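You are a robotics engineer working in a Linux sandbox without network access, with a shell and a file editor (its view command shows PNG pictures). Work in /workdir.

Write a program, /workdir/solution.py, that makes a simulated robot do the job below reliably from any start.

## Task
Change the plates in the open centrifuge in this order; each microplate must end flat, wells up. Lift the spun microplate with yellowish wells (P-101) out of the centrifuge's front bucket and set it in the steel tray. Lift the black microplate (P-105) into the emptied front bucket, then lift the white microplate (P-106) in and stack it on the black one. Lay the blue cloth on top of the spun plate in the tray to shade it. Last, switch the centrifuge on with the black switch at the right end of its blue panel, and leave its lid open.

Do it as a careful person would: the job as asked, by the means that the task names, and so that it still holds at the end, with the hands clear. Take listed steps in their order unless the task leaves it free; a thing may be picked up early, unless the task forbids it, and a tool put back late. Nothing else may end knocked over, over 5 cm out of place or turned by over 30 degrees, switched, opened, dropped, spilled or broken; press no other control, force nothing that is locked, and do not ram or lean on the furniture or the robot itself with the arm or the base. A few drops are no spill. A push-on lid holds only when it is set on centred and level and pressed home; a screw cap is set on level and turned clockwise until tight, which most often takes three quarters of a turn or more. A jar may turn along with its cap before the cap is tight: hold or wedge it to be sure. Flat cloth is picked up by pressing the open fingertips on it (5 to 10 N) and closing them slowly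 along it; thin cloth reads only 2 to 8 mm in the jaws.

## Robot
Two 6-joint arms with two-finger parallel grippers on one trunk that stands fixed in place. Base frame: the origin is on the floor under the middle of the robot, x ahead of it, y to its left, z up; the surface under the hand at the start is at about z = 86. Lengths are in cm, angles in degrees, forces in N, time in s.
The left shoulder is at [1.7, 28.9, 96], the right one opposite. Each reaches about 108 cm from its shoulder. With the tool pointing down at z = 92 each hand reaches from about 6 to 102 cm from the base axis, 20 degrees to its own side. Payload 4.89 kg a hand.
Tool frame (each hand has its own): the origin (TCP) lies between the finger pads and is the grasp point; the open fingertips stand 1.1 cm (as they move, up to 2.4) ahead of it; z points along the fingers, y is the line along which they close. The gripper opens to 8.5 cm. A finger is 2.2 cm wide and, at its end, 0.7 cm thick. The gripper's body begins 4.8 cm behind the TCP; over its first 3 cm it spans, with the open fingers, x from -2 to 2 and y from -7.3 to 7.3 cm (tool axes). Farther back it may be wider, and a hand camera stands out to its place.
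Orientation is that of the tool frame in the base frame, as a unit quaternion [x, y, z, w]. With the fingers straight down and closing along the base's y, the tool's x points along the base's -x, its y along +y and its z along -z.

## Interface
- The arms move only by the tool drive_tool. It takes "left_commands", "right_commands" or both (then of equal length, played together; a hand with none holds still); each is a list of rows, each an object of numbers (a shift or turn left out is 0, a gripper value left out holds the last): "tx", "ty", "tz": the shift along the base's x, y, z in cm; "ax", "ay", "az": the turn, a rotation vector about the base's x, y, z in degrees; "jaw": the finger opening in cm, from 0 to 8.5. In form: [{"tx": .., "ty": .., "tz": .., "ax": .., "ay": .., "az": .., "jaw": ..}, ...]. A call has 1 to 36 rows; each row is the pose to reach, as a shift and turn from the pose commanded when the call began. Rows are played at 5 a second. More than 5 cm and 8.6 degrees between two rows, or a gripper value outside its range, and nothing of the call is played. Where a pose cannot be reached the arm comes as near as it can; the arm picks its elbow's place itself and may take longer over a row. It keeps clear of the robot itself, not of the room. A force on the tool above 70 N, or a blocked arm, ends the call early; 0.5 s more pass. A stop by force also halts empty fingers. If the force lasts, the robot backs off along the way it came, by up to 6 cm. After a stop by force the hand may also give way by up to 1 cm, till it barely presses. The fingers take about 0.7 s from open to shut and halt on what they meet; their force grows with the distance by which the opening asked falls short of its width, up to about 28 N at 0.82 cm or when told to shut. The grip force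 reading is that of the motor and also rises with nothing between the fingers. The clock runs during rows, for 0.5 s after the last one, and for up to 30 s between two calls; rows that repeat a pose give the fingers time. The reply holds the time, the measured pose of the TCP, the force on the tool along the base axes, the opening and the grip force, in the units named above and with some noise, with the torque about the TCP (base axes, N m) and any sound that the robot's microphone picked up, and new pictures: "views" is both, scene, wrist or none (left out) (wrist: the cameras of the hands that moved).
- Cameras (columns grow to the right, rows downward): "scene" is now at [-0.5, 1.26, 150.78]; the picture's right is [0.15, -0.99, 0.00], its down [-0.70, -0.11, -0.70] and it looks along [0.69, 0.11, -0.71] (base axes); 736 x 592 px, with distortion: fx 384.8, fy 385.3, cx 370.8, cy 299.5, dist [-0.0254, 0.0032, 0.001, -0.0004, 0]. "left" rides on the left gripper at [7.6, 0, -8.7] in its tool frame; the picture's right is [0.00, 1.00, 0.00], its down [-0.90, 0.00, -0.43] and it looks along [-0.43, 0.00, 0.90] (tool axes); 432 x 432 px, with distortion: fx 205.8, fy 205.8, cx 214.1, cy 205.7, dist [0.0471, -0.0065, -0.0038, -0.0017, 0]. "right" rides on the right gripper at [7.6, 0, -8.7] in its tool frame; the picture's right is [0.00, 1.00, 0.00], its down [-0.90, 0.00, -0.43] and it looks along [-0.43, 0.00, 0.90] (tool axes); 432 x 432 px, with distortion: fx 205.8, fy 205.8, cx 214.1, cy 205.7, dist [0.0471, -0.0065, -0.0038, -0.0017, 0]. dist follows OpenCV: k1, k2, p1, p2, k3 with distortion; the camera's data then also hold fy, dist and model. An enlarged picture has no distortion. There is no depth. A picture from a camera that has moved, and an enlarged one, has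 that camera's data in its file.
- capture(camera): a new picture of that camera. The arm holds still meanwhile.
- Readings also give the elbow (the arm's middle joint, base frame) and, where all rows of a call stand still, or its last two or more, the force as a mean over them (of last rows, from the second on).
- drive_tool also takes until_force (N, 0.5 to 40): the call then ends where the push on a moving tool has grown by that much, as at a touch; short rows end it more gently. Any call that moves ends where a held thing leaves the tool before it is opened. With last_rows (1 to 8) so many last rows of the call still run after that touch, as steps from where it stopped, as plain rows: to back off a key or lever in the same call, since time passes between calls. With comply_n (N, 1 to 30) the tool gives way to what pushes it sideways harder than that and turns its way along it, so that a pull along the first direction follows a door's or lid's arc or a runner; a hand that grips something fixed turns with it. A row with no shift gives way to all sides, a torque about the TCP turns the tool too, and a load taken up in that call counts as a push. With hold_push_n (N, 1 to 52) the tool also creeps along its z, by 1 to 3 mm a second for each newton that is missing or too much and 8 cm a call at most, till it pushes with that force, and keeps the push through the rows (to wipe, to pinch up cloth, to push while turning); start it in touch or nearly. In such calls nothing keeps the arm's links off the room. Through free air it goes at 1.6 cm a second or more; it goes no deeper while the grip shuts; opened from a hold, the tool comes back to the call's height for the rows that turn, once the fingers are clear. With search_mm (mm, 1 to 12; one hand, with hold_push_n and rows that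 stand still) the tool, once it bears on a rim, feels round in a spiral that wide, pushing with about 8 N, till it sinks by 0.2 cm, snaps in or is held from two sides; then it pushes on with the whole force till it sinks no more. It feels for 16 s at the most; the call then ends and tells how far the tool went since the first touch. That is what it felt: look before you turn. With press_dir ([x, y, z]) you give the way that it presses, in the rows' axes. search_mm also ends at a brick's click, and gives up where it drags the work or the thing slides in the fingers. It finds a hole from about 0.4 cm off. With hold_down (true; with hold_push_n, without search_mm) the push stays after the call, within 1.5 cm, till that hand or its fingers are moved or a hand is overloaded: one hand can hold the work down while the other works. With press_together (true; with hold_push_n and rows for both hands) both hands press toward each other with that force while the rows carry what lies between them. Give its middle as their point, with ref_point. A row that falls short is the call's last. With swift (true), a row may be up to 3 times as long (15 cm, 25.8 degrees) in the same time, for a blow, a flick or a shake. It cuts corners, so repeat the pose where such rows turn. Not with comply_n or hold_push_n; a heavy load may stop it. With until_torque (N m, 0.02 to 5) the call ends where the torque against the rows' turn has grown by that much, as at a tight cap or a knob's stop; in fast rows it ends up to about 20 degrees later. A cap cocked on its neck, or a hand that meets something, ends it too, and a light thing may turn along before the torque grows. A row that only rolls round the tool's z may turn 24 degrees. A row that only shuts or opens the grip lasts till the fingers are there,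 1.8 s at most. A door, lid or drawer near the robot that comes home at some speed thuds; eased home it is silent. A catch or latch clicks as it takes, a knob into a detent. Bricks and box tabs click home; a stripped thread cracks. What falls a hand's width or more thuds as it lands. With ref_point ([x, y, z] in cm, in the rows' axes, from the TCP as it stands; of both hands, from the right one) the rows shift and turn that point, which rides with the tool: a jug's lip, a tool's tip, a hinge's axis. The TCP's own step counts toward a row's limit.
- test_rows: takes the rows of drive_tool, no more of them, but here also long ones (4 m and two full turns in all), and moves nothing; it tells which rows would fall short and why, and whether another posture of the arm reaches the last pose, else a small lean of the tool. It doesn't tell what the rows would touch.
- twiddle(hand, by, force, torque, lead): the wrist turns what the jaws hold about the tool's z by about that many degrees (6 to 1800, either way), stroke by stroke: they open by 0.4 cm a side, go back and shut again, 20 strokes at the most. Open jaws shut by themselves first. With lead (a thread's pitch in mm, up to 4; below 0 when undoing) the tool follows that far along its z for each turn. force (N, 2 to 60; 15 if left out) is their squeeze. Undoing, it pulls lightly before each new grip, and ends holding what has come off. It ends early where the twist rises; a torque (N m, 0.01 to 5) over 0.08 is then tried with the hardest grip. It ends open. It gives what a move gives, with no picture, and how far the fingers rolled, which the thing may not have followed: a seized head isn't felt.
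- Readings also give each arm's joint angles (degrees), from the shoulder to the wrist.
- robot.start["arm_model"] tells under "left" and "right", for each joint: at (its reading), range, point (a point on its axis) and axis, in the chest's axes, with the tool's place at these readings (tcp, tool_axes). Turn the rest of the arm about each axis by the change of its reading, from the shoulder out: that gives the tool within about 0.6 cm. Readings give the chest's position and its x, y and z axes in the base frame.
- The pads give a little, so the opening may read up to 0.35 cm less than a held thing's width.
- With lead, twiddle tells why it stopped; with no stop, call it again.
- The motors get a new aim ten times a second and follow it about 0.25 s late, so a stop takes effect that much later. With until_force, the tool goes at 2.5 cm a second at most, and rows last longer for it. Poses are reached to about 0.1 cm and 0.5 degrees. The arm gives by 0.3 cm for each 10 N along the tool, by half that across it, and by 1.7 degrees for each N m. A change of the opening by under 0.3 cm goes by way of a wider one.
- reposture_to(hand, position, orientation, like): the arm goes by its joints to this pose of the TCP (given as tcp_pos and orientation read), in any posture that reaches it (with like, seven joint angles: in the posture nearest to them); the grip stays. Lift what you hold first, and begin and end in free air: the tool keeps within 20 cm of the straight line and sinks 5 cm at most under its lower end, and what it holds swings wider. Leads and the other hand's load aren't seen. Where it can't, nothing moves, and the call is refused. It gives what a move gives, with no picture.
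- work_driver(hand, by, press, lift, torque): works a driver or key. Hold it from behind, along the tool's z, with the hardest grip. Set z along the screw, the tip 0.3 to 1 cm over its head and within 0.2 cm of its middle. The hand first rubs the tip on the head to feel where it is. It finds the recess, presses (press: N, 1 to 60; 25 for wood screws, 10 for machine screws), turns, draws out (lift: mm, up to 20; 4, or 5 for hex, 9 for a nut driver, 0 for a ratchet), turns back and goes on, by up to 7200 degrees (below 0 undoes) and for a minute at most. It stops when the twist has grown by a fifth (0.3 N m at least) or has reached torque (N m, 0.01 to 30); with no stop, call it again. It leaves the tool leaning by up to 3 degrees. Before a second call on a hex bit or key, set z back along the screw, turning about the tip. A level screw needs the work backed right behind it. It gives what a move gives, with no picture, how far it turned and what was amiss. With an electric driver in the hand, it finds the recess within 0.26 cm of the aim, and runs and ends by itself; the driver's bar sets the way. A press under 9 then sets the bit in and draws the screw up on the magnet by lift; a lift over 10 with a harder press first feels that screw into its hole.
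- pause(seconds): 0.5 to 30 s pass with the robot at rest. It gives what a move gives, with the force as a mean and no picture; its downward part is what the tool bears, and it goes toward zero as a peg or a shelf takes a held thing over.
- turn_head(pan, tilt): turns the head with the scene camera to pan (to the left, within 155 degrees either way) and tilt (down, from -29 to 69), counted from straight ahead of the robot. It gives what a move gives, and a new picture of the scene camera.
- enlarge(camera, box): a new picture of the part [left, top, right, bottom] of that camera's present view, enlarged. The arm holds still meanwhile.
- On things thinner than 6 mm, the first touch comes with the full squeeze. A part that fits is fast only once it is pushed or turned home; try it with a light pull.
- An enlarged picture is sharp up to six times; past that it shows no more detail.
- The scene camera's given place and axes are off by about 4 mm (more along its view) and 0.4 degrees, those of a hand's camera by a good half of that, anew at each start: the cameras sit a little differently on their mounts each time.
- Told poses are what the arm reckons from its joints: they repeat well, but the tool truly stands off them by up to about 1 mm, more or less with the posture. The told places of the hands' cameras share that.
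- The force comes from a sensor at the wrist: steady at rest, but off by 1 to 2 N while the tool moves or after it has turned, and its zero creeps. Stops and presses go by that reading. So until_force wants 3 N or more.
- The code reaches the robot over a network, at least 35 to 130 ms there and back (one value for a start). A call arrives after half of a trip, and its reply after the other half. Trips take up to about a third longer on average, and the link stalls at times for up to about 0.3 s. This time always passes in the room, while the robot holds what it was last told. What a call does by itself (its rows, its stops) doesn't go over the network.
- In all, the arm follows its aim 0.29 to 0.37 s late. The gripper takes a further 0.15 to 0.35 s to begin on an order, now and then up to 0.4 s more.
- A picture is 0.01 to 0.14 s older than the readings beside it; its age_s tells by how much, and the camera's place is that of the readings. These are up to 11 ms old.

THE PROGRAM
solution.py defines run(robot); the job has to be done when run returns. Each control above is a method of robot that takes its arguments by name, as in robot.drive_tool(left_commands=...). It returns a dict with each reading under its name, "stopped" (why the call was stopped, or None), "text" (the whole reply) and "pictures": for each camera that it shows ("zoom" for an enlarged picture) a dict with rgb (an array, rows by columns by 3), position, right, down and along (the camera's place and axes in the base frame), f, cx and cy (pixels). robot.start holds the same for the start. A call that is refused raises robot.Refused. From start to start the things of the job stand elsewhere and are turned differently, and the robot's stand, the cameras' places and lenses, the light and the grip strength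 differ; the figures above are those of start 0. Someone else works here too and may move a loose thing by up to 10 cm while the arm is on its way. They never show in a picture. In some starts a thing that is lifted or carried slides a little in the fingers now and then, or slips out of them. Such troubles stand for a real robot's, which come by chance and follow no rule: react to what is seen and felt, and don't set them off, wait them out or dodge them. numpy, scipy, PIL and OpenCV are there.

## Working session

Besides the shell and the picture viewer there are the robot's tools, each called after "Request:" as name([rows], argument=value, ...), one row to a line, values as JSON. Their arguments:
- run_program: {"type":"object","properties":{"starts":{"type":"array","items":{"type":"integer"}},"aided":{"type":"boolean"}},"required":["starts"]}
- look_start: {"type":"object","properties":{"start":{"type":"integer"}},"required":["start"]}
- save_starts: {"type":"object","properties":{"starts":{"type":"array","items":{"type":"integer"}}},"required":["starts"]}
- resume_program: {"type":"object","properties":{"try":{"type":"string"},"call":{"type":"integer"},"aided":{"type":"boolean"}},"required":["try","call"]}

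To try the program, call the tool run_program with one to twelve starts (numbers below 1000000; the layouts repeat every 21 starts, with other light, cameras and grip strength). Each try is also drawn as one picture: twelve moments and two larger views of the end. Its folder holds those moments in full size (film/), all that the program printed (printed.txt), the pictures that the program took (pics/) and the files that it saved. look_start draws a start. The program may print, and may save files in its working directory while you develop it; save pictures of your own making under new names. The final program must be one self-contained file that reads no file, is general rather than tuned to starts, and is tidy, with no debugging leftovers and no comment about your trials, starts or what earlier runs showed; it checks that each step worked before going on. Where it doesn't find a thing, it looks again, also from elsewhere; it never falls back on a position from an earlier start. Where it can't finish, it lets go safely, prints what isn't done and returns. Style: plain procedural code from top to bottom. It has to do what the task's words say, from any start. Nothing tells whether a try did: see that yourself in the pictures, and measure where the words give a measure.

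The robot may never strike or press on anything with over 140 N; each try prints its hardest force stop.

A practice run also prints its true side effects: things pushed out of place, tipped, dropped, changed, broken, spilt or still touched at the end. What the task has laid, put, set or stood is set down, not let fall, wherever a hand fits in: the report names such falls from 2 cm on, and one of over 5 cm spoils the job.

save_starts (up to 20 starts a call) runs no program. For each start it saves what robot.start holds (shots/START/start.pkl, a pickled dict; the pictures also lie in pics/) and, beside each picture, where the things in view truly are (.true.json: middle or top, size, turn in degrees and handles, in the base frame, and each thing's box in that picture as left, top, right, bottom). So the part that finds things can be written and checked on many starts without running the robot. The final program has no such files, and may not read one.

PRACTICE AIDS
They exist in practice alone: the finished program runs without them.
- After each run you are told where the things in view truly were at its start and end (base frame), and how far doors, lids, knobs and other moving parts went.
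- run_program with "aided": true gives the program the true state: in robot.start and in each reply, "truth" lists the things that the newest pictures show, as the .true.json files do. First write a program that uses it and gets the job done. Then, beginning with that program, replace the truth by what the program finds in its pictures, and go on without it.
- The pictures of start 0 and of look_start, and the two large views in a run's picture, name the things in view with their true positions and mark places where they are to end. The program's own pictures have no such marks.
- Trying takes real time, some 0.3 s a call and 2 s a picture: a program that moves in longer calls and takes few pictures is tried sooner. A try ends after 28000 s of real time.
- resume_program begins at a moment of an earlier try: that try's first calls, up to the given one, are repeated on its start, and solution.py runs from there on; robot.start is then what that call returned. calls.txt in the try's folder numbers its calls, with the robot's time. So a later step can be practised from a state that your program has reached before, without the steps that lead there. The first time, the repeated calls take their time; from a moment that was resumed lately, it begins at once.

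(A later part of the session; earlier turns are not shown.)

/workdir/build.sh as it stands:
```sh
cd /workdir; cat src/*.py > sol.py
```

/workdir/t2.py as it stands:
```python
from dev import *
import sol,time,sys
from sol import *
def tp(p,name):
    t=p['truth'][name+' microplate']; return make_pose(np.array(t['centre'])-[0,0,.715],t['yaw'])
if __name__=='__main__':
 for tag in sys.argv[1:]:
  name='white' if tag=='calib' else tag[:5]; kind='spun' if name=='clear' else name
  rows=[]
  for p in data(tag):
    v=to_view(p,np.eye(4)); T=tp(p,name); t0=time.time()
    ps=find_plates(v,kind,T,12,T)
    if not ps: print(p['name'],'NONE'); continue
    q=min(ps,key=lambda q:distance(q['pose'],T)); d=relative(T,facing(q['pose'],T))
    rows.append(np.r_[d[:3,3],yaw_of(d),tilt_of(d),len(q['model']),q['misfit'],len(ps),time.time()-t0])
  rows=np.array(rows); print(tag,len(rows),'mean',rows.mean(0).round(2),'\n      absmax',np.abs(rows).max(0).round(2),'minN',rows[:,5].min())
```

```bash
cd /workdir && cat src/d_edges.py src/e_colour.py src/f_move.py
```

```text
# ---------------------------------------------------------------- finding the bucket and the tray

def outline(faces):
    """Points along the edges of level rectangles, each with the direction into its rectangle."""
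    points, inward = [], []
    for x0, x1, y0, y1, z in faces:
        corners = np.array([[x0, y0, z], [x1, y0, z], [x1, y1, z], [x0, y1, z]])
        for start, end in zip(corners, np.roll(corners, -1, axis=0)):
            length = np.linalg.norm(end - start)
            for share in np.linspace(0, 1, int(length / 0.35) + 4)[1:-1]:
                points.append(start + (0.04 + 0.92 * share) * (end - start))
                inward.append(np.cross(UP, end - start) / length)
    return np.array(points), np.array(inward)


def fit_edges(view, points, to_light, pose, spans, widths=EDGE_WIDTHS):
    """The level pose, within the spans of x, y, z and yaw, at which the picture grows lighter across
    each point in its direction, and how well the worst of the directions matches, up to 1."""
    logs = np.log(view["rgb"].mean(axis=2) + 8)
    pixels_per_cm = view["lens"][0, 0] / distance(view["pose"], pose)
    free = np.greater(spans, 0)
    best = [(None, pose)]
    for width in widths:
        image = blur(logs, max(0.5, 0.5 * width * pixels_per_cm))
        sides = np.stack([points + max(width, 0.045) * to_light, points - max(width, 0.045) * to_light])
        steps = width * np.array([0.8, 0.8, 1.5, 7.0])
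        x, y, z, yaws = [np.arange(-count, count + 1) * step for count, step in zip(np.ceil(spans / steps), steps)]
        shifts = np.stack(np.meshgrid(x, y, z), axis=-1).reshape(-1, 3)
        tried = []
        for (_, start), yaw in itertools.product(best, yaws):
            turned = start @ make_pose([0, 0, 0], yaw)
            pixels = project(view, transform(turned, sides) + shifts[:, None, None])
            values = sample(image, pixels)
            matches = np.tanh((values[:, 0] - values[:, 1]) / 0.4) * in_view(view, pixels[:, 0])
            winner = matches.mean(axis=1).argmax()
            tried.append((matches[winner], shifted(turned, shifts[winner])))
        best = sorted(tried, key=lambda entry: -entry[0].mean())[:2 if width > 0.2 else 1]
        spans = steps * free
    matches, pose = best[0]
    return pose, min(matches[to_light @ direction > 0.9].mean() for direction in np.unique(to_light, axis=0))


def fit_bucket(view, guess):
    """The bucket's pose near the guess, by the light tops of its walls, or None."""
    bucket, match = fit_edges(view, *outline(BUCKET_TOPS), guess, (2, 2, 0.8, 4))
    return bucket if match > 0.45 else None


def fit_tray_end(view, guess, end):
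    """The tray's pose close to the guess, by the dark inner walls of one end (1 or -1), or None."""
    points, inward = outline(TRAY_MOUTH)
    shown = end * points[:, 0] > TRAY_HALF[0] - 3
    tray, match = fit_edges(view, points[shown], -inward[shown], guess, (1.6, 1.6, 0, 3), EDGE_WIDTHS[2:])
    return tray if match > 0.45 else None


def find_tray(view, around, half):
    """The pose of the tray, whose walls show from afar as a thin dark frame on the light bench."""
    cell = 0.2
    plane = around @ make_pose(0.6 * TRAY_RIM * UP)
    grey = blur(flat_image(view, plane, half, cell).mean(axis=2), 0.8)
    closed = cv2.morphologyEx(grey, cv2.MORPH_CLOSE, cv2.getStructuringElement(cv2.MORPH_ELLIPSE, (13, 13)))
    thin_dark = np.minimum((closed - grey) / (closed + 0.25 * np.percentile(grey, 75)) / 0.35, 1)
    steps = np.arange(-10, 10.1, cell)
    grid = with_z(np.stack(np.meshgrid(steps, steps), axis=-1), 0)
    best_score, best_pose = 0.0, None
    for yaw in range(-90, 90, 3):
        local = transform(make_pose([0, 0, 0], -yaw), grid)[..., :2]
        outside = np.abs(local) - (TRAY_HALF - 0.1)
        scores = []
        for axis, sign in itertools.product((0, 1), (-1, 1)):
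            side = (sign * local[..., axis] > 0) & (outside[..., 1 - axis] < -0.5)
            wall = side & (np.abs(outside[..., axis]) < 0.3)
            bench = side & (np.abs(outside[..., axis] - 1.4) < 0.45)
            scores.append(cv2.filter2D(thin_dark, -1, wall / wall.sum() - bench / bench.sum()))
        score = (np.min(scores, axis=0) + np.mean(scores, axis=0)) / 2
        if score.max() > best_score:
            row, col = np.unravel_index(score.argmax(), score.shape)
            best_score, best_pose = score.max(), around @ make_pose([col * cell - half, row * cell - half, 0], yaw)
    if best_score < 0.3:
        return None
    points, inward = outline(TRAY_MOUTH)
    return fit_edges(view, points, -inward, best_pose, (1.5, 1.5, 0, 6))[0]



# ---------------------------------------------------------------- finding the panel and the cloth

def colour_lead(rgb, channel):
    """How far one of red, green and blue stands out over the other two."""
    logs = np.log(rgb + 25)
    return logs[..., channel] - np.delete(logs, channel, axis=-1).max(axis=-1)


def find_patches(mask, half, cell, smallest, largest):
    """The points, in cm, of each patch of a flat mask with an area in that range, the largest first."""
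    mask = cv2.morphologyEx(mask.astype(np.uint8), cv2.MORPH_OPEN, np.ones((3, 3)))
    count, labels, stats, _ = cv2.connectedComponentsWithStats(mask)
    patches = [np.argwhere(labels == label)[:, ::-1] * cell - half for label in range(1, count)
               if smallest < stats[label, cv2.CC_STAT_AREA] * cell ** 2 < largest]
    return sorted(patches, key=len, reverse=True)


def find_panel(view, around, half):
    """The panel's pose, from its row of a red, a green and a blue key."""
    cell = 0.1
    plane = shifted(around, KEY_HEIGHT * UP)
    image = flat_image(view, plane, half, cell)
    keys = [[patch.mean(axis=0) for patch in find_patches(colour_lead(image, channel) > lead, half, cell, 1.5, 7)]
            for channel, lead in enumerate((0.3, 0.16, 0.2))]
    for red, green, blue in itertools.product(*keys):
        along = (blue - red) / np.linalg.norm(blue - red)
        if np.abs([red + GREEN_KEY * along - green, red + BLUE_KEY * along - blue]).max() < 0.6:
            return plane @ make_pose([*red, -KEY_HEIGHT], np.degrees(np.arctan2(-along[0], along[1])))
    return None


def display_ink(view, panel):
    """The share of the display that dark letters cover."""
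    places = np.stack(np.meshgrid(*[np.arange(-half, half, 0.05) for half in DISPLAY_HALF]), axis=-1)
    grey = sample(view["rgb"].mean(axis=2), project(view, transform(panel, with_z(places + DISPLAY, 0))))
    grey = blur(grey, 1.0)
    return np.mean(grey < 0.85 * cv2.morphologyEx(grey, cv2.MORPH_CLOSE, np.ones((17, 17))))


def is_cloth(rgb):
    """Deep blue, unlike the greener blue of the panel and of the robot."""
    red, green, blue = np.moveaxis(np.log(blur(rgb, 1.0) + 25), -1, 0)
    return np.minimum(blue - red, blue - green - 0.4 * (green - red)) > 0.15


def find_cloth(view, around, half):
    """The pose of the largest deep blue patch of about the cloth's size, turned by 45 degrees at most."""
    cell = 0.15
    mask = is_cloth(flat_image(view, around, half, cell)).astype(np.uint8)
    patches = find_patches(cv2.morphologyEx(mask, cv2.MORPH_CLOSE, np.ones((9, 9))), half, cell, 40, 500)
    if not patches:
        return None
    middle, _, angle = cv2.minAreaRect(patches[0].astype(np.float32))
    return make_pose(transform(around, [*middle, 0]), (yaw_of(around) + angle + 45) % 90 - 45)


# ---------------------------------------------------------------- moving and looking

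def tool_pose(rig, hand):
    pose = make_pose(rig["reading"][hand + "_tcp_pos"])
    pose[:3, :3] = Rotation.from_quat(rig["reading"][hand + "_orientation"]).as_matrix()
    return pose


def set_up(robot):
    """The record of the robot's state, and of what has been found, that all steps share."""
    start = robot.start
    rig = {"robot": robot, "reading": start, "bench": BENCH_Z, "arm": start["arm_model"]["right"],
           "chest": make_pose(start["chest position"]), "gaze": None, "loaded": None}
    rig["chest"][:3, :3] = np.transpose(start["chest axes"])
    rig["correction"] = {camera: np.eye(4) for camera in start["pictures"]}
    rig["frame"] = {camera: to_view(picture, np.eye(4)) for camera, picture in start["pictures"].items()}
    rig["aim"] = {hand: tool_pose(rig, hand) for hand in PARKS}
    rig["mount"] = {hand: relative(tool_pose(rig, hand), rig["frame"][hand]["pose"]) for hand in PARKS}
    return rig


def arm_pose(rig, angles):
    arm = rig["arm"]
    pose = rig["chest"]
    for angle, at, point, axis in zip(angles, arm["at"], np.array(arm["point"]), np.array(arm["axis"])):
        pose = pose @ small_pose([*point, *(angle - at) * axis]) @ make_pose(-point)
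    tool = make_pose(arm["tcp"])
    tool[:3, :3] = np.transpose(arm["tool_axes"])
    return pose @ tool


def solve_arm(rig, tool):
    """The right arm's joint angles for that tool pose, and whether it gets there with a bent elbow."""
    low, high = np.transpose(rig["arm"]["range"])
    angles = np.array(rig["arm"]["at"], float)
    pointing = [0, 1, 3, 4, 5]

    def misfit(values):
        angles[pointing] = values
        return ((arm_pose(rig, angles) - tool)[:3, 2:] * [30, 1]).ravel()

    result = least_squares(misfit, angles[pointing], bounds=(low[pointing], high[pointing]), xtol=1e-4, max_nfev=30)
    angles[pointing] = result.x
    angles[6] = (angles[6] + yaw_of(relative(arm_pose(rig, angles), tool)) + 180) % 360 - 180
    return angles, result.cost < 0.01 and angles[3] > low[3] + 8 and low[6] < angles[6] < high[6]


def move(rig, hand, goal, step=4.0, jaw=None, rest=0, **options):
    """Drive the tool along a straight line, by step cm a row. False if it is stopped on the way."""
    start = rig["aim"][hand]
    shift, turn = goal[:3, 3] - start[:3, 3], turn_between(start, goal)
    count = int(np.ceil(max(1, np.linalg.norm(shift) / step, np.linalg.norm(turn) / 8)))
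    if count + rest > 36:
        return (move(rig, hand, halfway(start, goal), step, jaw, **options)
                and move(rig, hand, goal, step, jaw, rest, **options))
    rows = [dict(zip(("tx", "ty", "tz", "ax", "ay", "az"), (np.r_[shift, turn] * min(row / count, 1)).tolist()))
            for row in range(1, count + rest + 1)]
    if jaw is not None:
        rows = [dict(row, jaw=jaw) for row in rows]
    rig["reading"] = rig["robot"].drive_tool(**{hand + "_commands": rows}, **options)
    reached = tool_pose(rig, hand)
    if rig["reading"]["stopped"] and shift.any():
        goal = shifted(goal, shift * ((reached - goal)[:3, 3] @ shift) / (shift @ shift))
    rig["aim"][hand] = goal if is_near(goal, reached, 0.25, 1.5) else reached
    return not rig["reading"]["stopped"]


def lift(rig, hand, height, step=1.0, **options):
    return move(rig, hand, shifted(rig["aim"][hand], height * UP), step, **options)


def set_jaw(rig, hand, jaw):
    move(rig, hand, rig["aim"][hand], jaw=jaw, rest=2)


def swing(rig, hand, goal, **options):
    """Move to the goal, taking a large turn the way round that the right wrist's range allows."""
    start = rig["aim"][hand]
    if hand == "right" and np.linalg.norm(turn_between(start, goal)) > 120:
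        wrist = (solve_arm(rig, start)[0][6] + solve_arm(rig, goal)[0][6]) / 2
        middle = halfway(start, goal)
        other_way = make_pose(middle[:3, 3], 180) @ shifted(middle, -middle[:3, 3])
        middle = min((middle, other_way), key=lambda pose: abs(solve_arm(rig, pose)[0][6] - wrist))
        if not move(rig, hand, middle, **options):
            return False
    return move(rig, hand, goal, **options)


def travel(rig, hand, goal, jaw=OPEN):
    """Bring an empty hand to a pose well above the bench, and let it come to rest there."""
    safe_z = min(goal[2, 3], rig["bench"] + 6)
    if rig["aim"][hand][2, 3] < safe_z:
        move(rig, hand, at_height(rig["aim"][hand], safe_z), step=1.2)
    swing(rig, hand, goal, jaw=jaw, rest=2)


def park(rig, hand):
    goal = tool_at(PARKS[hand])
    if not is_near(rig["aim"][hand], goal, 1, 5):
        travel(rig, hand, goal)


def look(rig, camera, target, radius):
    """An enlarged view of what lies within the radius of the target."""
    frame = rig["frame"][camera]
    if camera in PARKS:
        frame = dict(frame, pose=tool_pose(rig, camera) @ rig["mount"][camera])
    middle = project(frame, target[:3, 3])
    reach = frame["lens"][0, 0] * radius / max(relative(frame["pose"], target)[2, 3], 1)
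    size = np.array(frame["rgb"].shape[1::-1])
    low = np.clip(middle - reach, 0, size - 80).astype(int)
    high = np.clip(middle + reach, low + 80, size).astype(int)
    reply = rig["robot"].enlarge(camera=camera, box=low.tolist() + high.tolist())
    return to_view(reply["pictures"]["zoom"], rig["correction"][camera])


def survey(rig, name, finder):
    """Search one part of the bench after another with the head camera."""
    for x, y in SURVEY_SPOTS:
        spot = make_pose([x, y, rig["bench"]])
        if rig["gaze"] != (x, y):
            way = (spot - rig["frame"]["scene"]["pose"])[:3, 3]
            pan, tilt = np.degrees(np.arctan2([way[1], -way[2]], [way[0], np.hypot(*way[:2])])).tolist()
            rig["reading"] = rig["robot"].turn_head(pan=pan, tilt=tilt)
            rig["frame"]["scene"] = to_view(rig["reading"]["pictures"]["scene"], np.eye(4))
            rig["gaze"] = (x, y)
        found = finder(look(rig, "scene", spot, 40), spot, 42)
        if found is not None:
            return found
    raise RuntimeError(f"the {name} was not found")


def plate_finder(kind):
    return lambda view, around, half: find_plate(view, kind, around, half)


def support_level(rig, plate):
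    for floor in (rig["bucket"], shifted(rig["tray"], TRAY_FLOOR * UP)):
        if distance(floor, plate) < 1.5:
            return floor[2, 3]
    return rig["bench"]


def see_plate(rig, kind, expected):
    """The plate's pose from the right hand's camera, in a close view or else a wide one, or None.
    The clear plate's distance shows less exactly, so it is taken from what the plate rests on."""
    for radius, half in ((9.5, 12), (30, 19)):
        view = look(rig, "right", expected, radius)
        plate = find_plate(view, kind, expected, half)
        if plate is not None:
            gap = support_level(rig, plate) - plate[2, 3]
            ray = (plate - view["pose"])[:3, 3]
            rests = kind == "spun" and abs(gap) < 0.9 and tilt_of(plate) < 1
            return shifted(plate, ray * gap / ray[2]) if rests else plate
    return None


def solve_mount(sightings):
    """The camera correction that makes all sightings of one plate agree, the plate, and the worst misfit."""
    first = sightings[0][1]

    def misfit(values):
        plate = first @ small_pose(values[6:])
        errors = [values[:6] / [0.3, 0.3, 0.4, 0.25, 0.25, 0.25]]
        for camera, seen in sightings:
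            seen = facing(camera @ small_pose(values[:6]) @ relative(camera, seen), plate)
            errors += [(seen - plate)[:3, 3] / 0.04, turn_between(plate, seen) / 0.08]
        return np.concatenate(errors)

    result = least_squares(misfit, np.zeros(12))
    return small_pose(result.x[:6]), first @ small_pose(result.x[6:]), np.abs(result.fun[6:]).max()


def calibrate_hand_camera(rig):
    """Measure how the right camera sits on its mount, and the bench's height, on the white plate."""
    for _ in range(3):
        park(rig, "right")
        plate = survey(rig, "white plate", plate_finder("white"))
        sightings = []
        for yaw, lean in ((-90, 0), (0, -15), (90, 0), (0, 20), (0, 0)):
            travel(rig, "right", tool_at(plate[:3, 3] + 13.5 * UP, yaw, lean))
            view = look(rig, "right", plate, 9.5)
            plate = find_plate(view, "white", plate, 12)
            if plate is None:
                break
            sightings.append((view["pose"], plate))
        else:
            correction, plate, worst = solve_mount(sightings)
            if worst < 5:
                rig["correction"]["right"], rig["bench"] = correction, plate[2, 3]
                return
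    raise RuntimeError("the views of the white plate don't agree")


def view_panel(rig, guess):
    """Hold the right hand over the keys and the display, and measure where the panel is."""
    for spot in ((2.5, 14, 17), (4, 10, 22), (0, 18, 22)):
        travel(rig, "right", guess @ tool_at(spot))
        view = look(rig, "right", guess, 60)
        panel = find_panel(view, at_height(guess, rig["bench"] - KEY_HEIGHT), 16)
        if panel is not None:
            rig["panel"] = panel
            return view
    raise RuntimeError("the keys of the panel were not found")


def choose_grip(rig):
    """Take the first way of holding a plate with which the right arm reaches into the bucket."""
    for lean, roll, peek in GRIPS:
        height = 0.42 + 1.2 * np.cos(np.radians(lean)) + 1.1 * np.sin(np.radians(lean))
        rig["grip"], rig["peek"] = tool_at([-1.2, 0, height], 0, lean, roll), peek
        grasp = rig["bucket"] @ rig["grip"]
        poses = (grasp, shifted(grasp, (BUCKET_WALL + WALL_CLEARANCE) * UP), viewpoint(rig, rig["bucket"]))
        if all(solve_arm(rig, pose)[1] for pose in poses):
            return
    raise RuntimeError("the front bucket is out of reach")


def viewpoint(rig, plate):
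    """The tool's pose for looking down at a plate."""
    tool = levelled(plate) @ make_pose([-2.5, 0, 11]) @ rig["grip"]
    return at_height(tool, max(tool[2, 3], rig["bench"] + 10))


def handy_end(rig, pose):
    """A plate or the tray from the end that needs the least turn of the wrist on the way to the bucket."""
    wrist = solve_arm(rig, rig["bucket"] @ rig["grip"])[0][6]

    def effort(end):
        angles, reaches = solve_arm(rig, end @ rig["grip"])
        return abs(angles[6] - wrist) + 360 * (not (reaches and solve_arm(rig, viewpoint(rig, end))[1]))

    return min((pose, half_turned(pose)), key=effort)


def get_ready(rig):
    park(rig, "left")
    park(rig, "right")
    panel = survey(rig, "centrifuge's panel", find_panel)
    rig["tray"] = survey(rig, "tray", find_tray)
    calibrate_hand_camera(rig)
    view_panel(rig, panel)
    rig["bucket"] = rig["panel"] @ make_pose(BUCKET)
    choose_grip(rig)
```

```bash
cd /workdir && cat src/g_job.py; cat mk.sh; cat debug_tail.py; cat dev.py
```

```text
# ---------------------------------------------------------------- the plates

def holds_plate(rig):
    return abs(rig["reading"]["right_opening"] - PLATE_WIDTH) < 0.4


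def locate_plate(rig, kind, guess):
    """Bring the right hand over the plate, and return its pose from the end it is to be taken by."""
    for _ in range(6):
        if guess is None:
            park(rig, "right")
            guess = survey(rig, kind + " plate", plate_finder(kind))
        guess = handy_end(rig, guess)
        for shift in ((0, 0, 0), (-3, 3, 3), (-7, 0, 7)):
            travel(rig, "right", shifted(viewpoint(rig, guess), shift))
            plate = see_plate(rig, kind, guess)
            if plate is not None:
                break
        if plate is not None and is_near(plate, guess, 2.5, 8):
            return plate
        guess = plate
    raise RuntimeError(f"the {kind} plate was not found")


def measure_bucket(rig):
    """Measure the front bucket, which hangs on a rotor that can turn, from above."""
    for shift in ((0, 0, 0), (-3, 3, 3), (-7, 0, 7)):
        travel(rig, "right", shifted(viewpoint(rig, rig["bucket"]), shift))
        bucket = fit_bucket(look(rig, "right", shifted(rig["bucket"], 2 * UP), 10.5), rig["bucket"])
        if bucket is not None:
            rig["bucket"] = bucket
            return
    raise RuntimeError("the front bucket was not found")


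def is_at_bucket(rig, place):
    return np.linalg.norm((place - rig["bucket"])[:2, 3]) < 8


def carry_level(rig, place):
    """The height at which a plate's foot passes over that place."""
    if is_at_bucket(rig, place):
        return rig["bucket"][2, 3] + BUCKET_WALL + WALL_CLEARANCE
    return rig["bench"] + CARRY_HEIGHT


def still_there(rig, kind, plate):
    """The plate's pose, corrected across its width from a new view, or None if it has been moved."""
    seen = see_plate(rig, kind, plate)
    if seen is None or not is_near(seen, plate, 1.3, 5):
        return None
    return plate @ make_pose([0, relative(plate, seen)[1, 3], 0], yaw_of(relative(plate, seen)))


def pick_plate(rig, kind, plate):
    """Grip the plate by its long sides and lift it. False if it has moved or isn't held.
    In the bucket the last look is from higher up, since the wall hides the plate from close by."""
    in_bucket = is_at_bucket(rig, plate)
    move(rig, "right", shifted(plate @ rig["grip"], (5.0 if in_bucket else 2.2) * UP), step=2.5, rest=2)
    plate = still_there(rig, kind, plate)
    if plate is None:
        return False
    grasp = plate @ rig["grip"]
    move(rig, "right", shifted(grasp, 2.0 * plate[:3, 2]), step=1.0)
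    move(rig, "right", grasp, step=0.4, rest=1, until_force=5)
    if distance(tool_pose(rig, "right"), grasp) > 0.45 or not in_bucket and still_there(rig, kind, plate) is None:
        return False
    set_jaw(rig, "right", 0)
    if holds_plate(rig):
        rig["loaded"] = "right"
        rig["held"] = np.linalg.inv(rig["grip"])
        move(rig, "right", at_height(levelled(plate), carry_level(rig, plate)) @ rig["grip"], step=1.0)
    else:
        set_jaw(rig, "right", OPEN)
    return holds_plate(rig)


def measure_hold(rig, kind):
    """See how the plate sits in the fingers, since it may slide. False if it has left them."""
    tool = tool_pose(rig, "right")
    plate = see_plate(rig, kind, tool @ rig["held"])
    if plate is not None and is_near(plate, tool @ rig["held"], 2.0, 25):
        rig["held"] = relative(tool, plate)
    else:
        rig["reading"] = rig["robot"].pause(seconds=0.5)
    return holds_plate(rig)


def tool_for(rig, goal):
    """The tool's pose that centres the held plate on a level goal, with its lowest corner at that height."""
    plate = rig["grip"] @ rig["held"]
    underside = at_height(levelled(plate), transform(plate, PLATE_FOOT)[:, 2].min())
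    return goal @ relative(underside, rig["grip"])


def carry_plate(rig, goal):
    """Carry the plate, low, to above the goal. False if it slips out on the way."""
    first, last = [relative(rig["panel"], pose)[0, 3] for pose in (rig["aim"]["right"] @ rig["held"], goal)]
    stops = [rig["panel"] @ make_pose([x, y, 0]) for x, y in ROUTE if min(first, last) + 2 < x < max(first, last) - 2]
    for stop in (stops if first < last else stops[::-1]) + [goal]:
        arrived = swing(rig, "right", tool_for(rig, at_height(stop, carry_level(rig, stop))), step=3.0)
        if not holds_plate(rig):
            return False
        if not arrived:
            rig["reading"] = rig["robot"].pause(seconds=1)
            if holds_plate(rig):
                raise RuntimeError("the arm was stopped while it carried a plate")
            return False
    return True


def set_plate_down(rig, kind, goal):
    """Lower the plate till it stands on the goal, and let go. Where it catches on an edge, try beside."""
    above = at_height(goal, carry_level(rig, goal))
    for nudge in ((0, 0), (0, 0), (0.2, 0), (-0.2, 0), (0, 0.2), (0, -0.2), (0.2, 0.2), (-0.2, -0.2)):
        if not measure_hold(rig, kind):
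            return
        move(rig, "right", tool_for(rig, above @ make_pose([*nudge, 0])), step=1.5)
        seat = tool_for(rig, goal @ make_pose([*nudge, 0]))
        for force in (4, 5):
            if holds_plate(rig) and (tool_pose(rig, "right") - seat)[2, 3] > 0.35:
                move(rig, "right", shifted(seat, -1.2 * UP), step=0.4, until_force=force)
        if not holds_plate(rig):
            return
        if (tool_pose(rig, "right") - seat)[2, 3] < (0.6 if kind == "spun" else 0.45):
            set_jaw(rig, "right", OPEN)
            return
        move(rig, "right", tool_for(rig, above @ make_pose([*nudge, 0])), step=1.0, rest=1)
    raise RuntimeError(f"the {kind} plate would not go into its place")


def deliver_to_tray(rig, kind):
    """The tray is loose: find it while the hand is aside, and once more right under the plate."""
    for _ in range(4):
        if not carry_plate(rig, rig["panel"] @ make_pose([*ROUTE[0], 0])):
            return
        tray = handy_end(rig, survey(rig, "tray", find_tray))
        if not (measure_hold(rig, kind) and carry_plate(rig, tray @ make_pose([rig["peek"], 0, 0]))):
            return
        tray = fit_tray_end(look(rig, "right", tray, 14), tray, -np.sign(rig["peek"]))
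        if tray is not None:
            rig["tray"] = tray
            set_plate_down(rig, kind, shifted(tray, TRAY_FLOOR * UP))
            return
    raise RuntimeError("the tray was not seen under the plate")


def bucket_place(rig, kind):
    return shifted(rig["bucket"], (kind == "white") * PLATE_HEIGHT * UP)


def deliver_to_bucket(rig, kind):
    entry = rig["panel"] @ make_pose([*ROUTE[-1], 0])
    if carry_plate(rig, entry) and measure_hold(rig, kind) and carry_plate(rig, rig["bucket"]):
        set_plate_down(rig, kind, bucket_place(rig, kind))


def lies_on(plate, place, play, slack):
    offset = relative(place, facing(plate, place))
    return (np.abs(offset[:2, 3]).max() < play and abs(offset[2, 3]) < slack
            and abs(yaw_of(offset)) < 6 and tilt_of(offset) < 2)


def is_in_tray(rig, kind, plate):
    under = at_height(levelled(plate), rig["bench"])
    tray = fit_tray_end(look(rig, "right", under, 14), under, -np.sign(rig["peek"]))
    if tray is not None:
        rig["tray"] = tray
    return tray is not None and lies_on(plate, shifted(tray, TRAY_FLOOR * UP), 0.7, 0.5)


def is_in_bucket(rig, kind, plate):
    if kind == "black" and distance(plate, rig["bucket"]) < 1.5:
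        measure_bucket(rig)
    return lies_on(plate, bucket_place(rig, kind), 0.6, 0.35)


def transfer_plate(rig, kind, guess, deliver, is_placed):
    """Pick the plate up and deliver it, again from wherever it ends up, till it is seen in its place."""
    plate = locate_plate(rig, kind, guess)
    for _ in range(8):
        if pick_plate(rig, kind, plate):
            deliver(rig, kind)
            plate = levelled(tool_pose(rig, "right") @ rig["held"])
            plate = at_height(plate, min(plate[2, 3], rig["bench"] + TRAY_FLOOR))
        rig["loaded"] = None
        plate = locate_plate(rig, kind, plate)
        if is_placed(rig, kind, plate):
            return
    raise RuntimeError(f"the {kind} plate did not end in its place")


def unload_spun_plate(rig):
    measure_bucket(rig)
    transfer_plate(rig, "spun", rig["bucket"], deliver_to_tray, is_in_tray)


def load_black_plate(rig):
    transfer_plate(rig, "black", None, deliver_to_bucket, is_in_bucket)


def load_white_plate(rig):
    transfer_plate(rig, "white", None, deliver_to_bucket, is_in_bucket)


# ---------------------------------------------------------------- the cloth

def holds_cloth(rig):
    return 0.12 < rig["reading"]["left_opening"] < 3


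def locate_cloth(rig, guess):
    """Bring the left hand over the cloth, and return the pose of its top."""
    for _ in range(6):
        if guess is None:
            park(rig, "left")
            guess = shifted(survey(rig, "cloth", find_cloth), CLOTH_THICKNESS * UP)
        travel(rig, "left", guess @ tool_at([1.5, 0, 12]), jaw=PINCH)
        cloth = find_cloth(look(rig, "left", guess, 30), guess, 20)
        if cloth is not None and distance(cloth, guess) < 2.5:
            return cloth
        guess = cloth
    raise RuntimeError("the cloth was not found")


def pinch_cloth(rig, cloth):
    """Press the fingertips on the cloth's middle, draw them together and lift. False if it isn't held."""
    for _ in range(3):
        move(rig, "left", cloth @ tool_at((PINCH_HEIGHT + 4) * UP), step=2.5)
        move(rig, "left", at_height(rig["aim"]["left"], rig["bench"] + 1), step=0.4, until_force=6)
        touched = at_height(cloth, tool_pose(rig, "left")[2, 3] - PINCH_HEIGHT)
        cloth = find_cloth(look(rig, "left", touched, 30), touched, 12)
        if cloth is None or distance(cloth, touched) > 3:
            return False
        if distance(cloth, touched) < 0.8:
            break
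    rows = [{"jaw": jaw} for jaw in [PINCH] + np.linspace(PINCH, 0, 12).tolist() + [0, 0]]
    rig["reading"] = rig["robot"].drive_tool(left_commands=rows, hold_push_n=7)
    rig["aim"]["left"], rig["loaded"] = tool_pose(rig, "left"), "left"
    move(rig, "left", at_height(rig["aim"]["left"], rig["bench"] + 10.5), step=1.0, jaw=0)
    return holds_cloth(rig)


def lay_cloth(rig):
    """Lower the cloth on the plate in the tray, and smooth it out with the opening fingers."""
    for _ in range(4):
        guess = facing(rig["tray"], np.eye(4))
        if not (move(rig, "left", guess @ tool_at([1.5, 0, 10.5]), step=2.5, rest=1) and holds_cloth(rig)):
            return
        tray = fit_tray_end(look(rig, "left", guess, 14), guess, -1)
        if tray is not None:
            break
        move(rig, "left", tool_at(guess[:3, 3] + [0, 20, 10.5]), step=2.5)
        rig["tray"] = survey(rig, "tray", find_tray)
    else:
        raise RuntimeError("the tray was not seen under the cloth")
    rig["tray"] = tray
    move(rig, "left", tray @ tool_at(9 * UP), step=1.0)
    move(rig, "left", tray @ tool_at((TRAY_FLOOR + PLATE_HEIGHT + 2) * UP), step=0.5, until_force=4)
    if holds_cloth(rig):
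        rows = [{"jaw": jaw} for jaw in np.linspace(0.9, PINCH + 1, 13).tolist() + [PINCH + 1]]
        rig["reading"] = rig["robot"].drive_tool(left_commands=rows, hold_push_n=3)
        rig["aim"]["left"] = tool_pose(rig, "left")


def shaded_share(rig):
    """The share of the spun plate's wells that the cloth covers, seen from above."""
    top = facing(rig["tray"], np.eye(4)) @ make_pose((TRAY_FLOOR + PLATE_HEIGHT + CLOTH_THICKNESS) * UP)
    travel(rig, "left", top @ tool_at([3, 0, 11]))
    view = look(rig, "left", top, 30)
    if find_plate(view, "spun", shifted(rig["tray"], TRAY_FLOOR * UP), 19) is not None:
        return 0.0
    return np.mean(sample(is_cloth(view["rgb"]).astype(float), project(view, transform(top, with_z(WELLS, 0)))))


def shade_spun_plate(rig):
    park(rig, "right")
    for attempt in range(5):
        if pinch_cloth(rig, locate_cloth(rig, None)):
            lay_cloth(rig)
            rig["loaded"] = None
            if shaded_share(rig) > (0.85 if attempt < 2 else 0.65):
                park(rig, "left")
                return
        rig["loaded"] = None
    raise RuntimeError("the cloth does not cover the plate")


# ---------------------------------------------------------------- the switch

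def switch_on(rig):
    """Push the lever back with the shut fingers, till the display shows text."""
    for force in (6, 8, 10, None):
        if display_ink(view_panel(rig, rig["panel"]), rig["panel"]) > 0.12:
            return
        if force is None:
            raise RuntimeError("the display stays blank")
        before = rig["panel"] @ tool_at(SWITCH + [-3, 0, 3.4])
        travel(rig, "right", shifted(before, 4 * UP), jaw=0)
        if move(rig, "right", before, step=0.5, until_force=5):
            move(rig, "right", shifted(before, 2.6 * rig["panel"][:3, 0]), step=0.25, until_force=force)
            move(rig, "right", before, step=1.0)


# ---------------------------------------------------------------- the job

def let_go(rig):
    """Set down what a hand still holds: a plate on the bench before the centrifuge, the cloth where it is."""
    hand = rig["loaded"]
    if hand == "right" and holds_plate(rig):
        with contextlib.suppress(RuntimeError):
            carry_plate(rig, rig["panel"] @ make_pose([ROUTE[0][0] - 1, ROUTE[0][1], 0]))
    if hand is not None:
        move(rig, hand, at_height(rig["aim"][hand], rig["bench"] + 1), step=0.4, until_force=4)
        set_jaw(rig, hand, OPEN)


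def run(robot):
    rig = set_up(robot)
    steps = [("finding the centrifuge and the tray", get_ready),
             ("setting the spun plate in the tray", unload_spun_plate),
             ("putting the black plate into the bucket", load_black_plate),
             ("stacking the white plate on it", load_white_plate),
             ("laying the cloth on the spun plate", shade_spun_plate),
             ("switching the centrifuge on", switch_on)]
    for number, (_, step) in enumerate(steps):
        try:
            step(rig)
        except (RuntimeError, robot.Refused) as trouble:
            print(f"Stopped because {trouble}. Not done: {'; '.join(name for name, _ in steps[number:])}.")
            let_go(rig)
            break
    else:
        print("The plates are changed, the spun one is shaded and the centrifuge is on.")
    park(rig, "left")
    park(rig, "right")
# usage: mk.sh clean|dev|nocloth
cd /workdir; sh build.sh
case $1 in
clean) cp sol.py solution.py;;
dev) cat sol.py debug_tail.py > solution.py;;
nocloth) cat sol.py debug_tail.py > solution.py; printf 'def shade_spun_plate(rig):\n    print("cloth step skipped")\n' >> solution.py;;
esac
python3 -c "import solution"


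# ======== development logging
import functools
np.set_printoptions(precision=2, suppress=True, linewidth=200)
def _f(x):
    if isinstance(x, np.ndarray) and x.shape == (4, 4):
        return f"<{x[0,3]:.2f} {x[1,3]:.2f} {x[2,3]:.2f} y{yaw_of(x):.1f} t{tilt_of(x):.1f}>"
    if isinstance(x, (tuple, list)) and len(x) < 4: return "(" + ",".join(map(_f, x)) + ")"
    if isinstance(x, (float, np.floating)): return f"{x:.2f}"
    if x is None or isinstance(x, (str, bool, int, np.bool_)): return str(x)
    return "."
_D = [0]
def _log(*a):
    with open("log.txt", "a") as f: print(" " * _D[0], *a, file=f)
def _wrap(name, enter):
    fn = globals()[name]
    @functools.wraps(fn)
    def g(*a, **k):
        if enter: _log(">", name, *[_f(x) for x in a[1:]]); _D[0] += 1
        try: r = fn(*a, **k)
        finally: _D[0] -= enter
        extra = ""
        if name == "move":
            rd = a[0]["reading"]; h = a[1]; tp = tool_pose(a[0], h)
            extra = f"t={rd['t']} err={(tp - a[2])[:3,3]} {turn_between(a[2], tp).round(1)} F={rd[h+'_wrist_force']} jaw={rd[h+'_opening']} {(rd['stopped'] or '')[:90]} " + " ".join(l for l in rd["text"].splitlines() if "sound" in l or "heard" in l)
        if name == "measure_hold": extra = _f(a[0]["grip"] @ a[0]["held"])
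        _log("<" if enter else "", name, *([] if enter else [_f(x) for x in a[1:3]]), "->", _f(r), extra)
        return r
    globals()[name] = g
for _n in "move find_plate find_panel find_tray find_cloth fit_edges solve_mount display_ink measure_hold lies_on".split(): _wrap(_n, 0)
for _n in "calibrate_hand_camera measure_bucket locate_plate pick_plate deliver_to_tray deliver_to_bucket set_plate_down locate_cloth pinch_cloth lay_cloth shaded_share switch_on let_go".split(): _wrap(_n, 1)
import json,cv2,numpy as np,pickle
from scipy.spatial.transform import Rotation as Rot
from scipy.optimize import least_squares
np.set_printoptions(precision=3,suppress=True,linewidth=160)
def load(f):
    f=f.replace('.png','').replace('.json','')
    p=json.load(open(f+'.json'))
    for k in ('position','right','down','along','dist'):
        if k in p: p[k]=np.array(p[k],float)
    p['rgb']=cv2.imread(f+'.png')[:,:,::-1].copy()
    return p
def proj(p,P):
    P=np.asarray(P,float); d=(P-p['position'])@np.array([p['right'],p['down'],p['along']]).T
    x=d[...,0]/d[...,2]; y=d[...,1]/d[...,2]
    if 'dist' in p:
        k1,k2,p1,p2,k3=p['dist']; r=x*x+y*y; g=1+r*(k1+r*(k2+r*k3))
        x,y=x*g+2*p1*x*y+p2*(r+2*x*x),y*g+p1*(r+2*y*y)+2*p2*x*y
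    return np.stack([p['cx']+p['f']*x,p['cy']+p.get('fy',p['f'])*y],-1)
def ray(p,uv):
    uv=np.asarray(uv,float).reshape(-1,1,2)
    K=np.array([[p['f'],0,p['cx']],[0,p.get('fy',p['f']),p['cy']],[0,0,1]])
    n=cv2.undistortPoints(uv,K,p.get('dist',np.zeros(5))).reshape(-1,2)
    return n[:,:1]*p['right']+n[:,1:]*p['down']+p['along']
def onz(p,uv,z):
    r=ray(p,uv); return p['position']+r*((z-p['position'][2])/r[:,2:])
def ortho(p,c,z,hx,hy,res):
    xs=c[0]+hx-np.arange(0,2*hx,res); ys=c[1]+hy-np.arange(0,2*hy,res)
    X,Y=np.meshgrid(xs,ys,indexing='ij')
    uv=proj(p,np.stack([X,Y,X*0+z],-1)).astype(np.float32)
    return cv2.remap(p['rgb'],uv[...,0],uv[...,1],cv2.INTER_LINEAR)
def save(f,im): cv2.imwrite(f,im[:,:,::-1] if im.ndim==3 else im)
def fk(m,q,allp=False):
    R=np.eye(3); t=np.zeros(3); pts=[]
    for i in range(7):
        a=np.array(m['axis'][i]); p=np.array(m['point'][i])
        pts.append(R@p+t+[0,0,96])
        Ri=Rot.from_rotvec(a*np.radians(q[i]-m['at'][i])).as_matrix()
        t=R@(p-Ri@p)+t; R=R@Ri
    P=R@np.array(m['tcp'])+t+[0,0,96]; RR=R@np.array(m['tool_axes']).T
    return (P,RR,np.array(pts)) if allp else (P,RR)
def ik(m,P,R,q0=None):
    q0=np.array(m['at'] if q0 is None else q0,float); idx=[0,1,3,4,5,6]
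    lo=np.array([m['range'][i][0] for i in idx]); hi=np.array([m['range'][i][1] for i in idx])
    def f(x):
        q=q0.copy(); q[idx]=x; p,r=fk(m,q)
        return np.r_[p-P,Rot.from_matrix(r@R.T).as_rotvec()*50]
    s=least_squares(f,np.clip(q0[idx],lo+.01,hi-.01),bounds=(lo,hi)); q=q0.copy(); q[idx]=s.x
    return q,np.linalg.norm(s.fun)
DOWN=np.diag([-1.,1,-1])
def ori(yaw,lean=0): return Rot.from_euler('z',yaw,degrees=True).as_matrix()@Rot.from_euler('y',-lean,degrees=True).as_matrix()@DOWN
def tri(obs):
    A=np.zeros((3,3)); b=np.zeros(3)
    for p,uv in obs:
        d=ray(p,uv)[0]; d/=np.linalg.norm(d); M=np.eye(3)-np.outer(d,d); A+=M; b+=M@p['position']
    X=np.linalg.solve(A,b); return X,[round(float(np.linalg.norm(proj(p,X)-uv)),1) for p,uv in obs]
def boxedges(b):
    x0,x1,y0,y1,z0,z1=b; E=[]
    for y in (y0,y1):
        for z in (z0,z1): E.append(((x0,y,z),(x1,y,z)))
    for x in (x0,x1):
        for z in (z0,z1): E.append(((x,y0,z),(x,y1,z)))
        for y in (y0,y1): E.append(((x,y,z0),(x,y,z1)))
    return E
def draw(p,E,s=2,im=None,col=(255,0,0)):
    im=cv2.resize(p['rgb'],None,fx=s,fy=s,interpolation=cv2.INTER_CUBIC) if im is None else im
    for a,b in E:
        uv=(proj(p,np.linspace(a,b,6))+.5)*s-.5
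        cv2.polylines(im,[np.round(uv*16).astype(np.int32)],False,col,1,cv2.LINE_AA,4)
    return im
import glob
def data(tag,run='009_*'):
    out=[]
    for f in sorted(glob.glob(f'runs/{run}/d*_{tag}.pkl')):
        p=pickle.load(open(f,'rb')); p['name']=f[5:-4].replace('start','s'); out.append(p)
    return out
def mont(ims,cols,W,out='v/m.png',names=None):
    R=[]
    for i,im in enumerate(ims):
        if im.dtype!=np.uint8: im=np.clip((im-np.percentile(im,.5))/(np.percentile(im,99.8)-np.percentile(im,.5)+1e-9)*255,0,255).astype(np.uint8)
        if im.ndim==2: im=np.dstack([im]*3)
        im=cv2.resize(im,(W,int(W*im.shape[0]/im.shape[1])),interpolation=cv2.INTER_AREA if W<im.shape[1] else cv2.INTER_CUBIC)
        if names: cv2.putText(im,names[i],(3,12),0,0.4,(255,0,255),1)
        R.append(im)
    H=max(i.shape[0] for i in R); R=[np.pad(i,((0,H-i.shape[0]),(0,0),(0,0))) for i in R]
    while len(R)%cols: R.append(R[0]*0)
    save(out,np.vstack([np.hstack(R[i:i+cols]) for i in range(0,len(R),cols)]))
```

```bash
cd /workdir && ls runs | tail -12; for s in 4 6 42 50 51 52; do echo == $s; grep -n -A14 "> lay_cloth" runs/011_start$s/log.txt | grep -E "fit_edges|find_tray" | head -8; ls runs/011_start$s/pics | grep png | tail -22 | tr '\n' ' '; echo; done; cat runs/011_start4/pics/142_zoom.json; ls runs/011_start4
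```

```text
009_start4
009_start42
009_start5
009_start6
009_start7
010_start1
011_start4
011_start42
011_start50
011_start51
011_start52
011_start6
== 4
175-   fit_edges . . -> (<37.27 -4.36 85.98 y-12.2 t0.0>,0.43) 
177-   fit_edges . . -> (<38.08 -5.08 85.98 y-12.5 t0.0>,0.23) 
178-   find_tray <48.00 -18.00 85.98 y0.0 t0.0> 42 -> <38.08 -5.08 85.98 y-12.5 t0.0> 
180-   fit_edges . . -> (<37.32 -4.30 85.98 y-12.0 t0.0>,0.36) 
182-   fit_edges . . -> (<38.08 -5.08 85.98 y-12.5 t0.0>,0.21) 
183-   find_tray <48.00 -18.00 85.98 y0.0 t0.0> 42 -> <38.08 -5.08 85.98 y-12.5 t0.0> 
185-   fit_edges . . -> (<37.29 -4.34 85.98 y-12.0 t0.0>,0.38) 
187-   fit_edges . . -> (<38.08 -5.06 85.98 y-12.7 t0.0>,0.25) 
091_zoom.png 094_zoom.png 101_zoom.png 102_zoom.png 105_zoom.png 107_zoom.png 110_zoom.png 118_zoom.png 120_zoom.png 121_zoom.png 129_zoom.png 132_zoom.png 134_zoom.png 137_zoom.png 142_zoom.png 144_zoom.png 147_zoom.png 149_zoom.png 151_zoom.png 154_zoom.png 156_zoom.png 158_zoom.png 
== 6
154-   fit_edges . . -> (<39.81 -1.97 86.02 y-0.2 t0.0>,0.84) 
057_zoom.png 060_zoom.png 063_zoom.png 071_zoom.png 073_zoom.png 081_zoom.png 083_zoom.png 086_zoom.png 088_zoom.png 090_zoom.png 094_zoom.png 102_zoom.png 104_zoom.png 105_zoom.png 112_zoom.png 115_zoom.png 117_zoom.png 120_zoom.png 125_zoom.png 132_zoom.png 136_zoom.png 144_zoom.png 
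== 42
173-   fit_edges . . -> (<44.69 2.78 86.06 y7.2 t0.0>,0.73) 
068_zoom.png 074_zoom.png 076_zoom.png 080_zoom.png 088_zoom.png 090_zoom.png 097_zoom.png 100_zoom.png 104_zoom.png 106_zoom.png 108_zoom.png 112_zoom.png 119_zoom.png 121_zoom.png 128_zoom.png 132_zoom.png 134_zoom.png 138_zoom.png 143_zoom.png 150_zoom.png 153_zoom.png 161_zoom.png 
== 50
195-   fit_edges . . -> (<40.74 -0.81 85.99 y24.3 t0.0>,0.93) 
091_zoom.png 093_zoom.png 095_zoom.png 099_zoom.png 104_zoom.png 107_zoom.png 114_zoom.png 116_zoom.png 119_zoom.png 121_zoom.png 123_zoom.png 127_zoom.png 134_zoom.png 136_zoom.png 143_zoom.png 146_zoom.png 148_zoom.png 151_zoom.png 156_zoom.png 163_zoom.png 166_zoom.png 174_zoom.png 
== 51
167-   fit_edges . . -> (<41.57 -1.30 86.00 y26.4 t0.0>,0.90) 
073_zoom.png 081_zoom.png 083_zoom.png 086_zoom.png 088_zoom.png 091_zoom.png 092_zoom.png 095_zoom.png 098_zoom.png 100_zoom.png 102_zoom.png 106_zoom.png 112_zoom.png 114_zoom.png 121_zoom.png 124_zoom.png 126_zoom.png 129_zoom.png 134_zoom.png 141_zoom.png 145_zoom.png 153_zoom.png 
== 52
153-   fit_edges . . -> (<38.45 -1.88 85.99 y0.2 t0.0>,0.90) 
056_zoom.png 058_zoom.png 061_zoom.png 064_zoom.png 072_zoom.png 074_zoom.png 082_zoom.png 084_zoom.png 087_zoom.png 089_zoom.png 092_zoom.png 095_zoom.png 103_zoom.png 105_zoom.png 112_zoom.png 115_zoom.png 117_zoom.png 120_zoom.png 125_zoom.png 132_zoom.png 136_zoom.png 144_zoom.png 
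{"position": [31.8, -3.17, 105.07], "right": [0.208, 0.9781, 0.002], "down": [0.8803, -0.188, 0.4356], "along": [0.4264, -0.0889, -0.9001], "f": 312.6, "cx": 217.4, "cy": 257.5, "age_s": 0.026}calls.txt
film
film.png
log.txt
pics
printed.txt
solution.py
```

```bash
cd /workdir && cat t4.py; cat summ.py; cat lg.sh; cat build.sh; tail -40 runs/011_start4/calls.txt | cut -c1-200
```

```text
from t2 import *
from scipy.signal import find_peaks as fp
CAL=pickle.load(open('cal.pkl','rb'))
def V(p): return to_view(p,CAL[p['name'].split('/')[0]])
def tb(p): return make_pose(p['truth']['centrifuge bucket B']['top'])
def tt(p): t=p['truth']['small steel tray']; return make_pose(np.array(t['centre'])-[0,0,.7],t['yaw']+90)
def prof(v,T,a,b,side):
    s=np.linspace(0,1,161); P=np.array(a)+(np.array(b)-a)*s[:,None]
    L=np.log(v['rgb'].mean(2)+8); pr=np.mean([sample(L,project(v,transform(T,P+np.array(side)*k))) for k in np.linspace(-1,1,21)],0)
    g=np.gradient(cv2.GaussianBlur(pr[None],(0,0),1.5)[0]); ax=np.argmax(np.abs(np.array(b)-a))
    i=fp(np.abs(g),height=.025,prominence=.015)[0]; return ' '.join(f'{P[k,ax]:.2f}({g[k]*100:+.0f})' for k in i)
if __name__=='__main__':
  ims=[]
  for tag,s in (('clear_high',2),('black_placed',4),('white_placed',6),('clear_high',21),('white_placed',42)):
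    p=data(tag,f'009_start{s}')[0]; v=V(p); T=tb(p); print(p['name'])
    print(' near wall x',prof(v,T,(-7.7,0,4.4),(-6.1,0,4.4),(0,4,0)),'| y',prof(v,T,(-6.9,4.2,4.4),(-6.9,5.8,4.4),(.15,0,0)),'|',prof(v,T,(-6.9,-4.2,4.4),(-6.9,-5.8,4.4),(.15,0,0)))
    print(' far wall x',prof(v,T,(6.1,0,2),(7.7,0,2),(0,4,0)),'| y',prof(v,T,(6.9,4.2,2),(6.9,5.8,2),(.15,0,0)))
    print(' near cheek y',prof(v,T,(-4.2,4,2),(-4.2,5.6,2),(.7,0,0)),'| x',prof(v,T,(-3.9,4.8,2),(-2.3,4.8,2),(0,.15,0)))
    print(' far cheek y',prof(v,T,(4.8,4,2),(4.8,5.6,2),(1.2,0,0)),'|',prof(v,T,(4.8,-4,2),(4.8,-5.6,2),(1.2,0,0)),'| x',prof(v,T,(2.3,4.8,2),(3.9,4.8,2),(0,.15,0)))
    ims.append(p['rgb'])
  for p in data('tray')[:4]:
    v=V(p); T=tt(p); T=facing(T,make_pose([0,0,0]))
    print('tray',prof(v,T,(0,4.4,1.4),(0,6,1.4),(5,0,0)),'|',prof(v,T,(0,-4.4,1.4),(0,-6,1.4),(5,0,0)),'\n     ',prof(v,T,(6.4,0,1.4),(8,0,1.4),(0,4,0)),'|',prof(v,T,(-6.4,0,1.4),(-8,0,1.4),(0,4,0)))
  mont(ims[:3]+[p['rgb']],4,400)
import sys,re,glob
for d in sorted(glob.glob(f'runs/{sys.argv[1]}_start*')):
    L=open(d+'/log.txt').read().splitlines(); out=[]
    for l in L:
        l=l.strip()
        if l.startswith('measure_hold'):
            m=re.search(r'(\w+) -> (\w+) <(\S+) (\S+) (\S+) y(\S+) t(\S+)>',l)
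            if float(m[7])>1.5 or abs(float(m[5]))>.35 or abs(float(m[3]))>.4 or m[2]=='False': out.append(f'hold({m[3]},{m[5]},t{m[7]}{"" if m[2]=="True" else " LOST"})')
        elif l.startswith('> pick_plate'): out.append('\n   '+l.split()[2])
        elif l.startswith('< pick_plate') and 'False' in l: out.append('PICKFAIL')
        elif l.startswith('> pinch'): out.append('\n   cloth')
        elif l.startswith('< pinch') and 'False' in l: out.append('PINCHFAIL')
        elif 'left the tool' in l: out.append('SLIP@'+' '.join(l.split()[2:5])+re.search(r' err=\[[^]]*\]',l)[0])
        elif l.startswith('fit_edges'): out.append('e'+l.rsplit(',',1)[1][:-1])
        elif l.startswith('find_') and l.endswith('None'): out.append('None:'+l.split()[1])
        elif l.startswith('solve_mount'): out.append('cal'+l.rsplit(',',1)[1][:-1])
        elif l.startswith('< shaded') or l.startswith('display_ink'): out.append('s'+l.split()[-1])
        elif l.startswith('lies_on'): out.append(l.split()[-1])
        elif l.startswith('move') and 'False' in l: out.append('touch'+re.search(r'err=\[.*?(\S+)\s*\]',l)[1])
    print(d,' '.join(out))
cut -c1-190 $1/log.txt | sed 's/move right/mR/; s/move left/mL/; s/-> True //; s/stopped in //; s/ t0.0>/>/g; s/ t180.0>/>/; s/ (right hand)//; s/ (left hand)//; s/\] \[[^]]*\] F/] F/' | awk '{$1=$1};1'
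cd /workdir; cat src/*.py > sol.py
97 134.2 s enlarge
98 136.2 s drive_tool
99 136.2 s enlarge
100 136.4 s enlarge
101 137.6 s pause
102 138.4 s drive_tool
103 142.0 s drive_tool
104 143.7 s drive_tool
105 145.8 s drive_tool
106 147.3 s drive_tool
107 147.4 s enlarge
108 152.1 s drive_tool
109 152.2 s enlarge
110 154.9 s drive_tool
111 155.0 s enlarge
112 156.3 s drive_tool
113 159.4 s drive_tool
114 159.5 s enlarge
115 164.5 s drive_tool
116 166.8 s drive_tool
117 169.1 s drive_tool
118 169.2 s enlarge
119 171.8 s drive_tool
120 171.9 s enlarge
121 175.9 s drive_tool
122 176.0 s enlarge
123 178.7 s drive_tool
124 178.8 s enlarge
125 182.9 s drive_tool
126 183.0 s enlarge
127 185.7 s drive_tool
128 185.7 s enlarge
129 189.8 s drive_tool
130 189.8 s enlarge
131 192.5 s drive_tool
132 192.6 s enlarge
133 199.1 s drive_tool
134 201.3 s drive_tool
135 202.6 s drive_tool
136 205.3 s drive_tool
```

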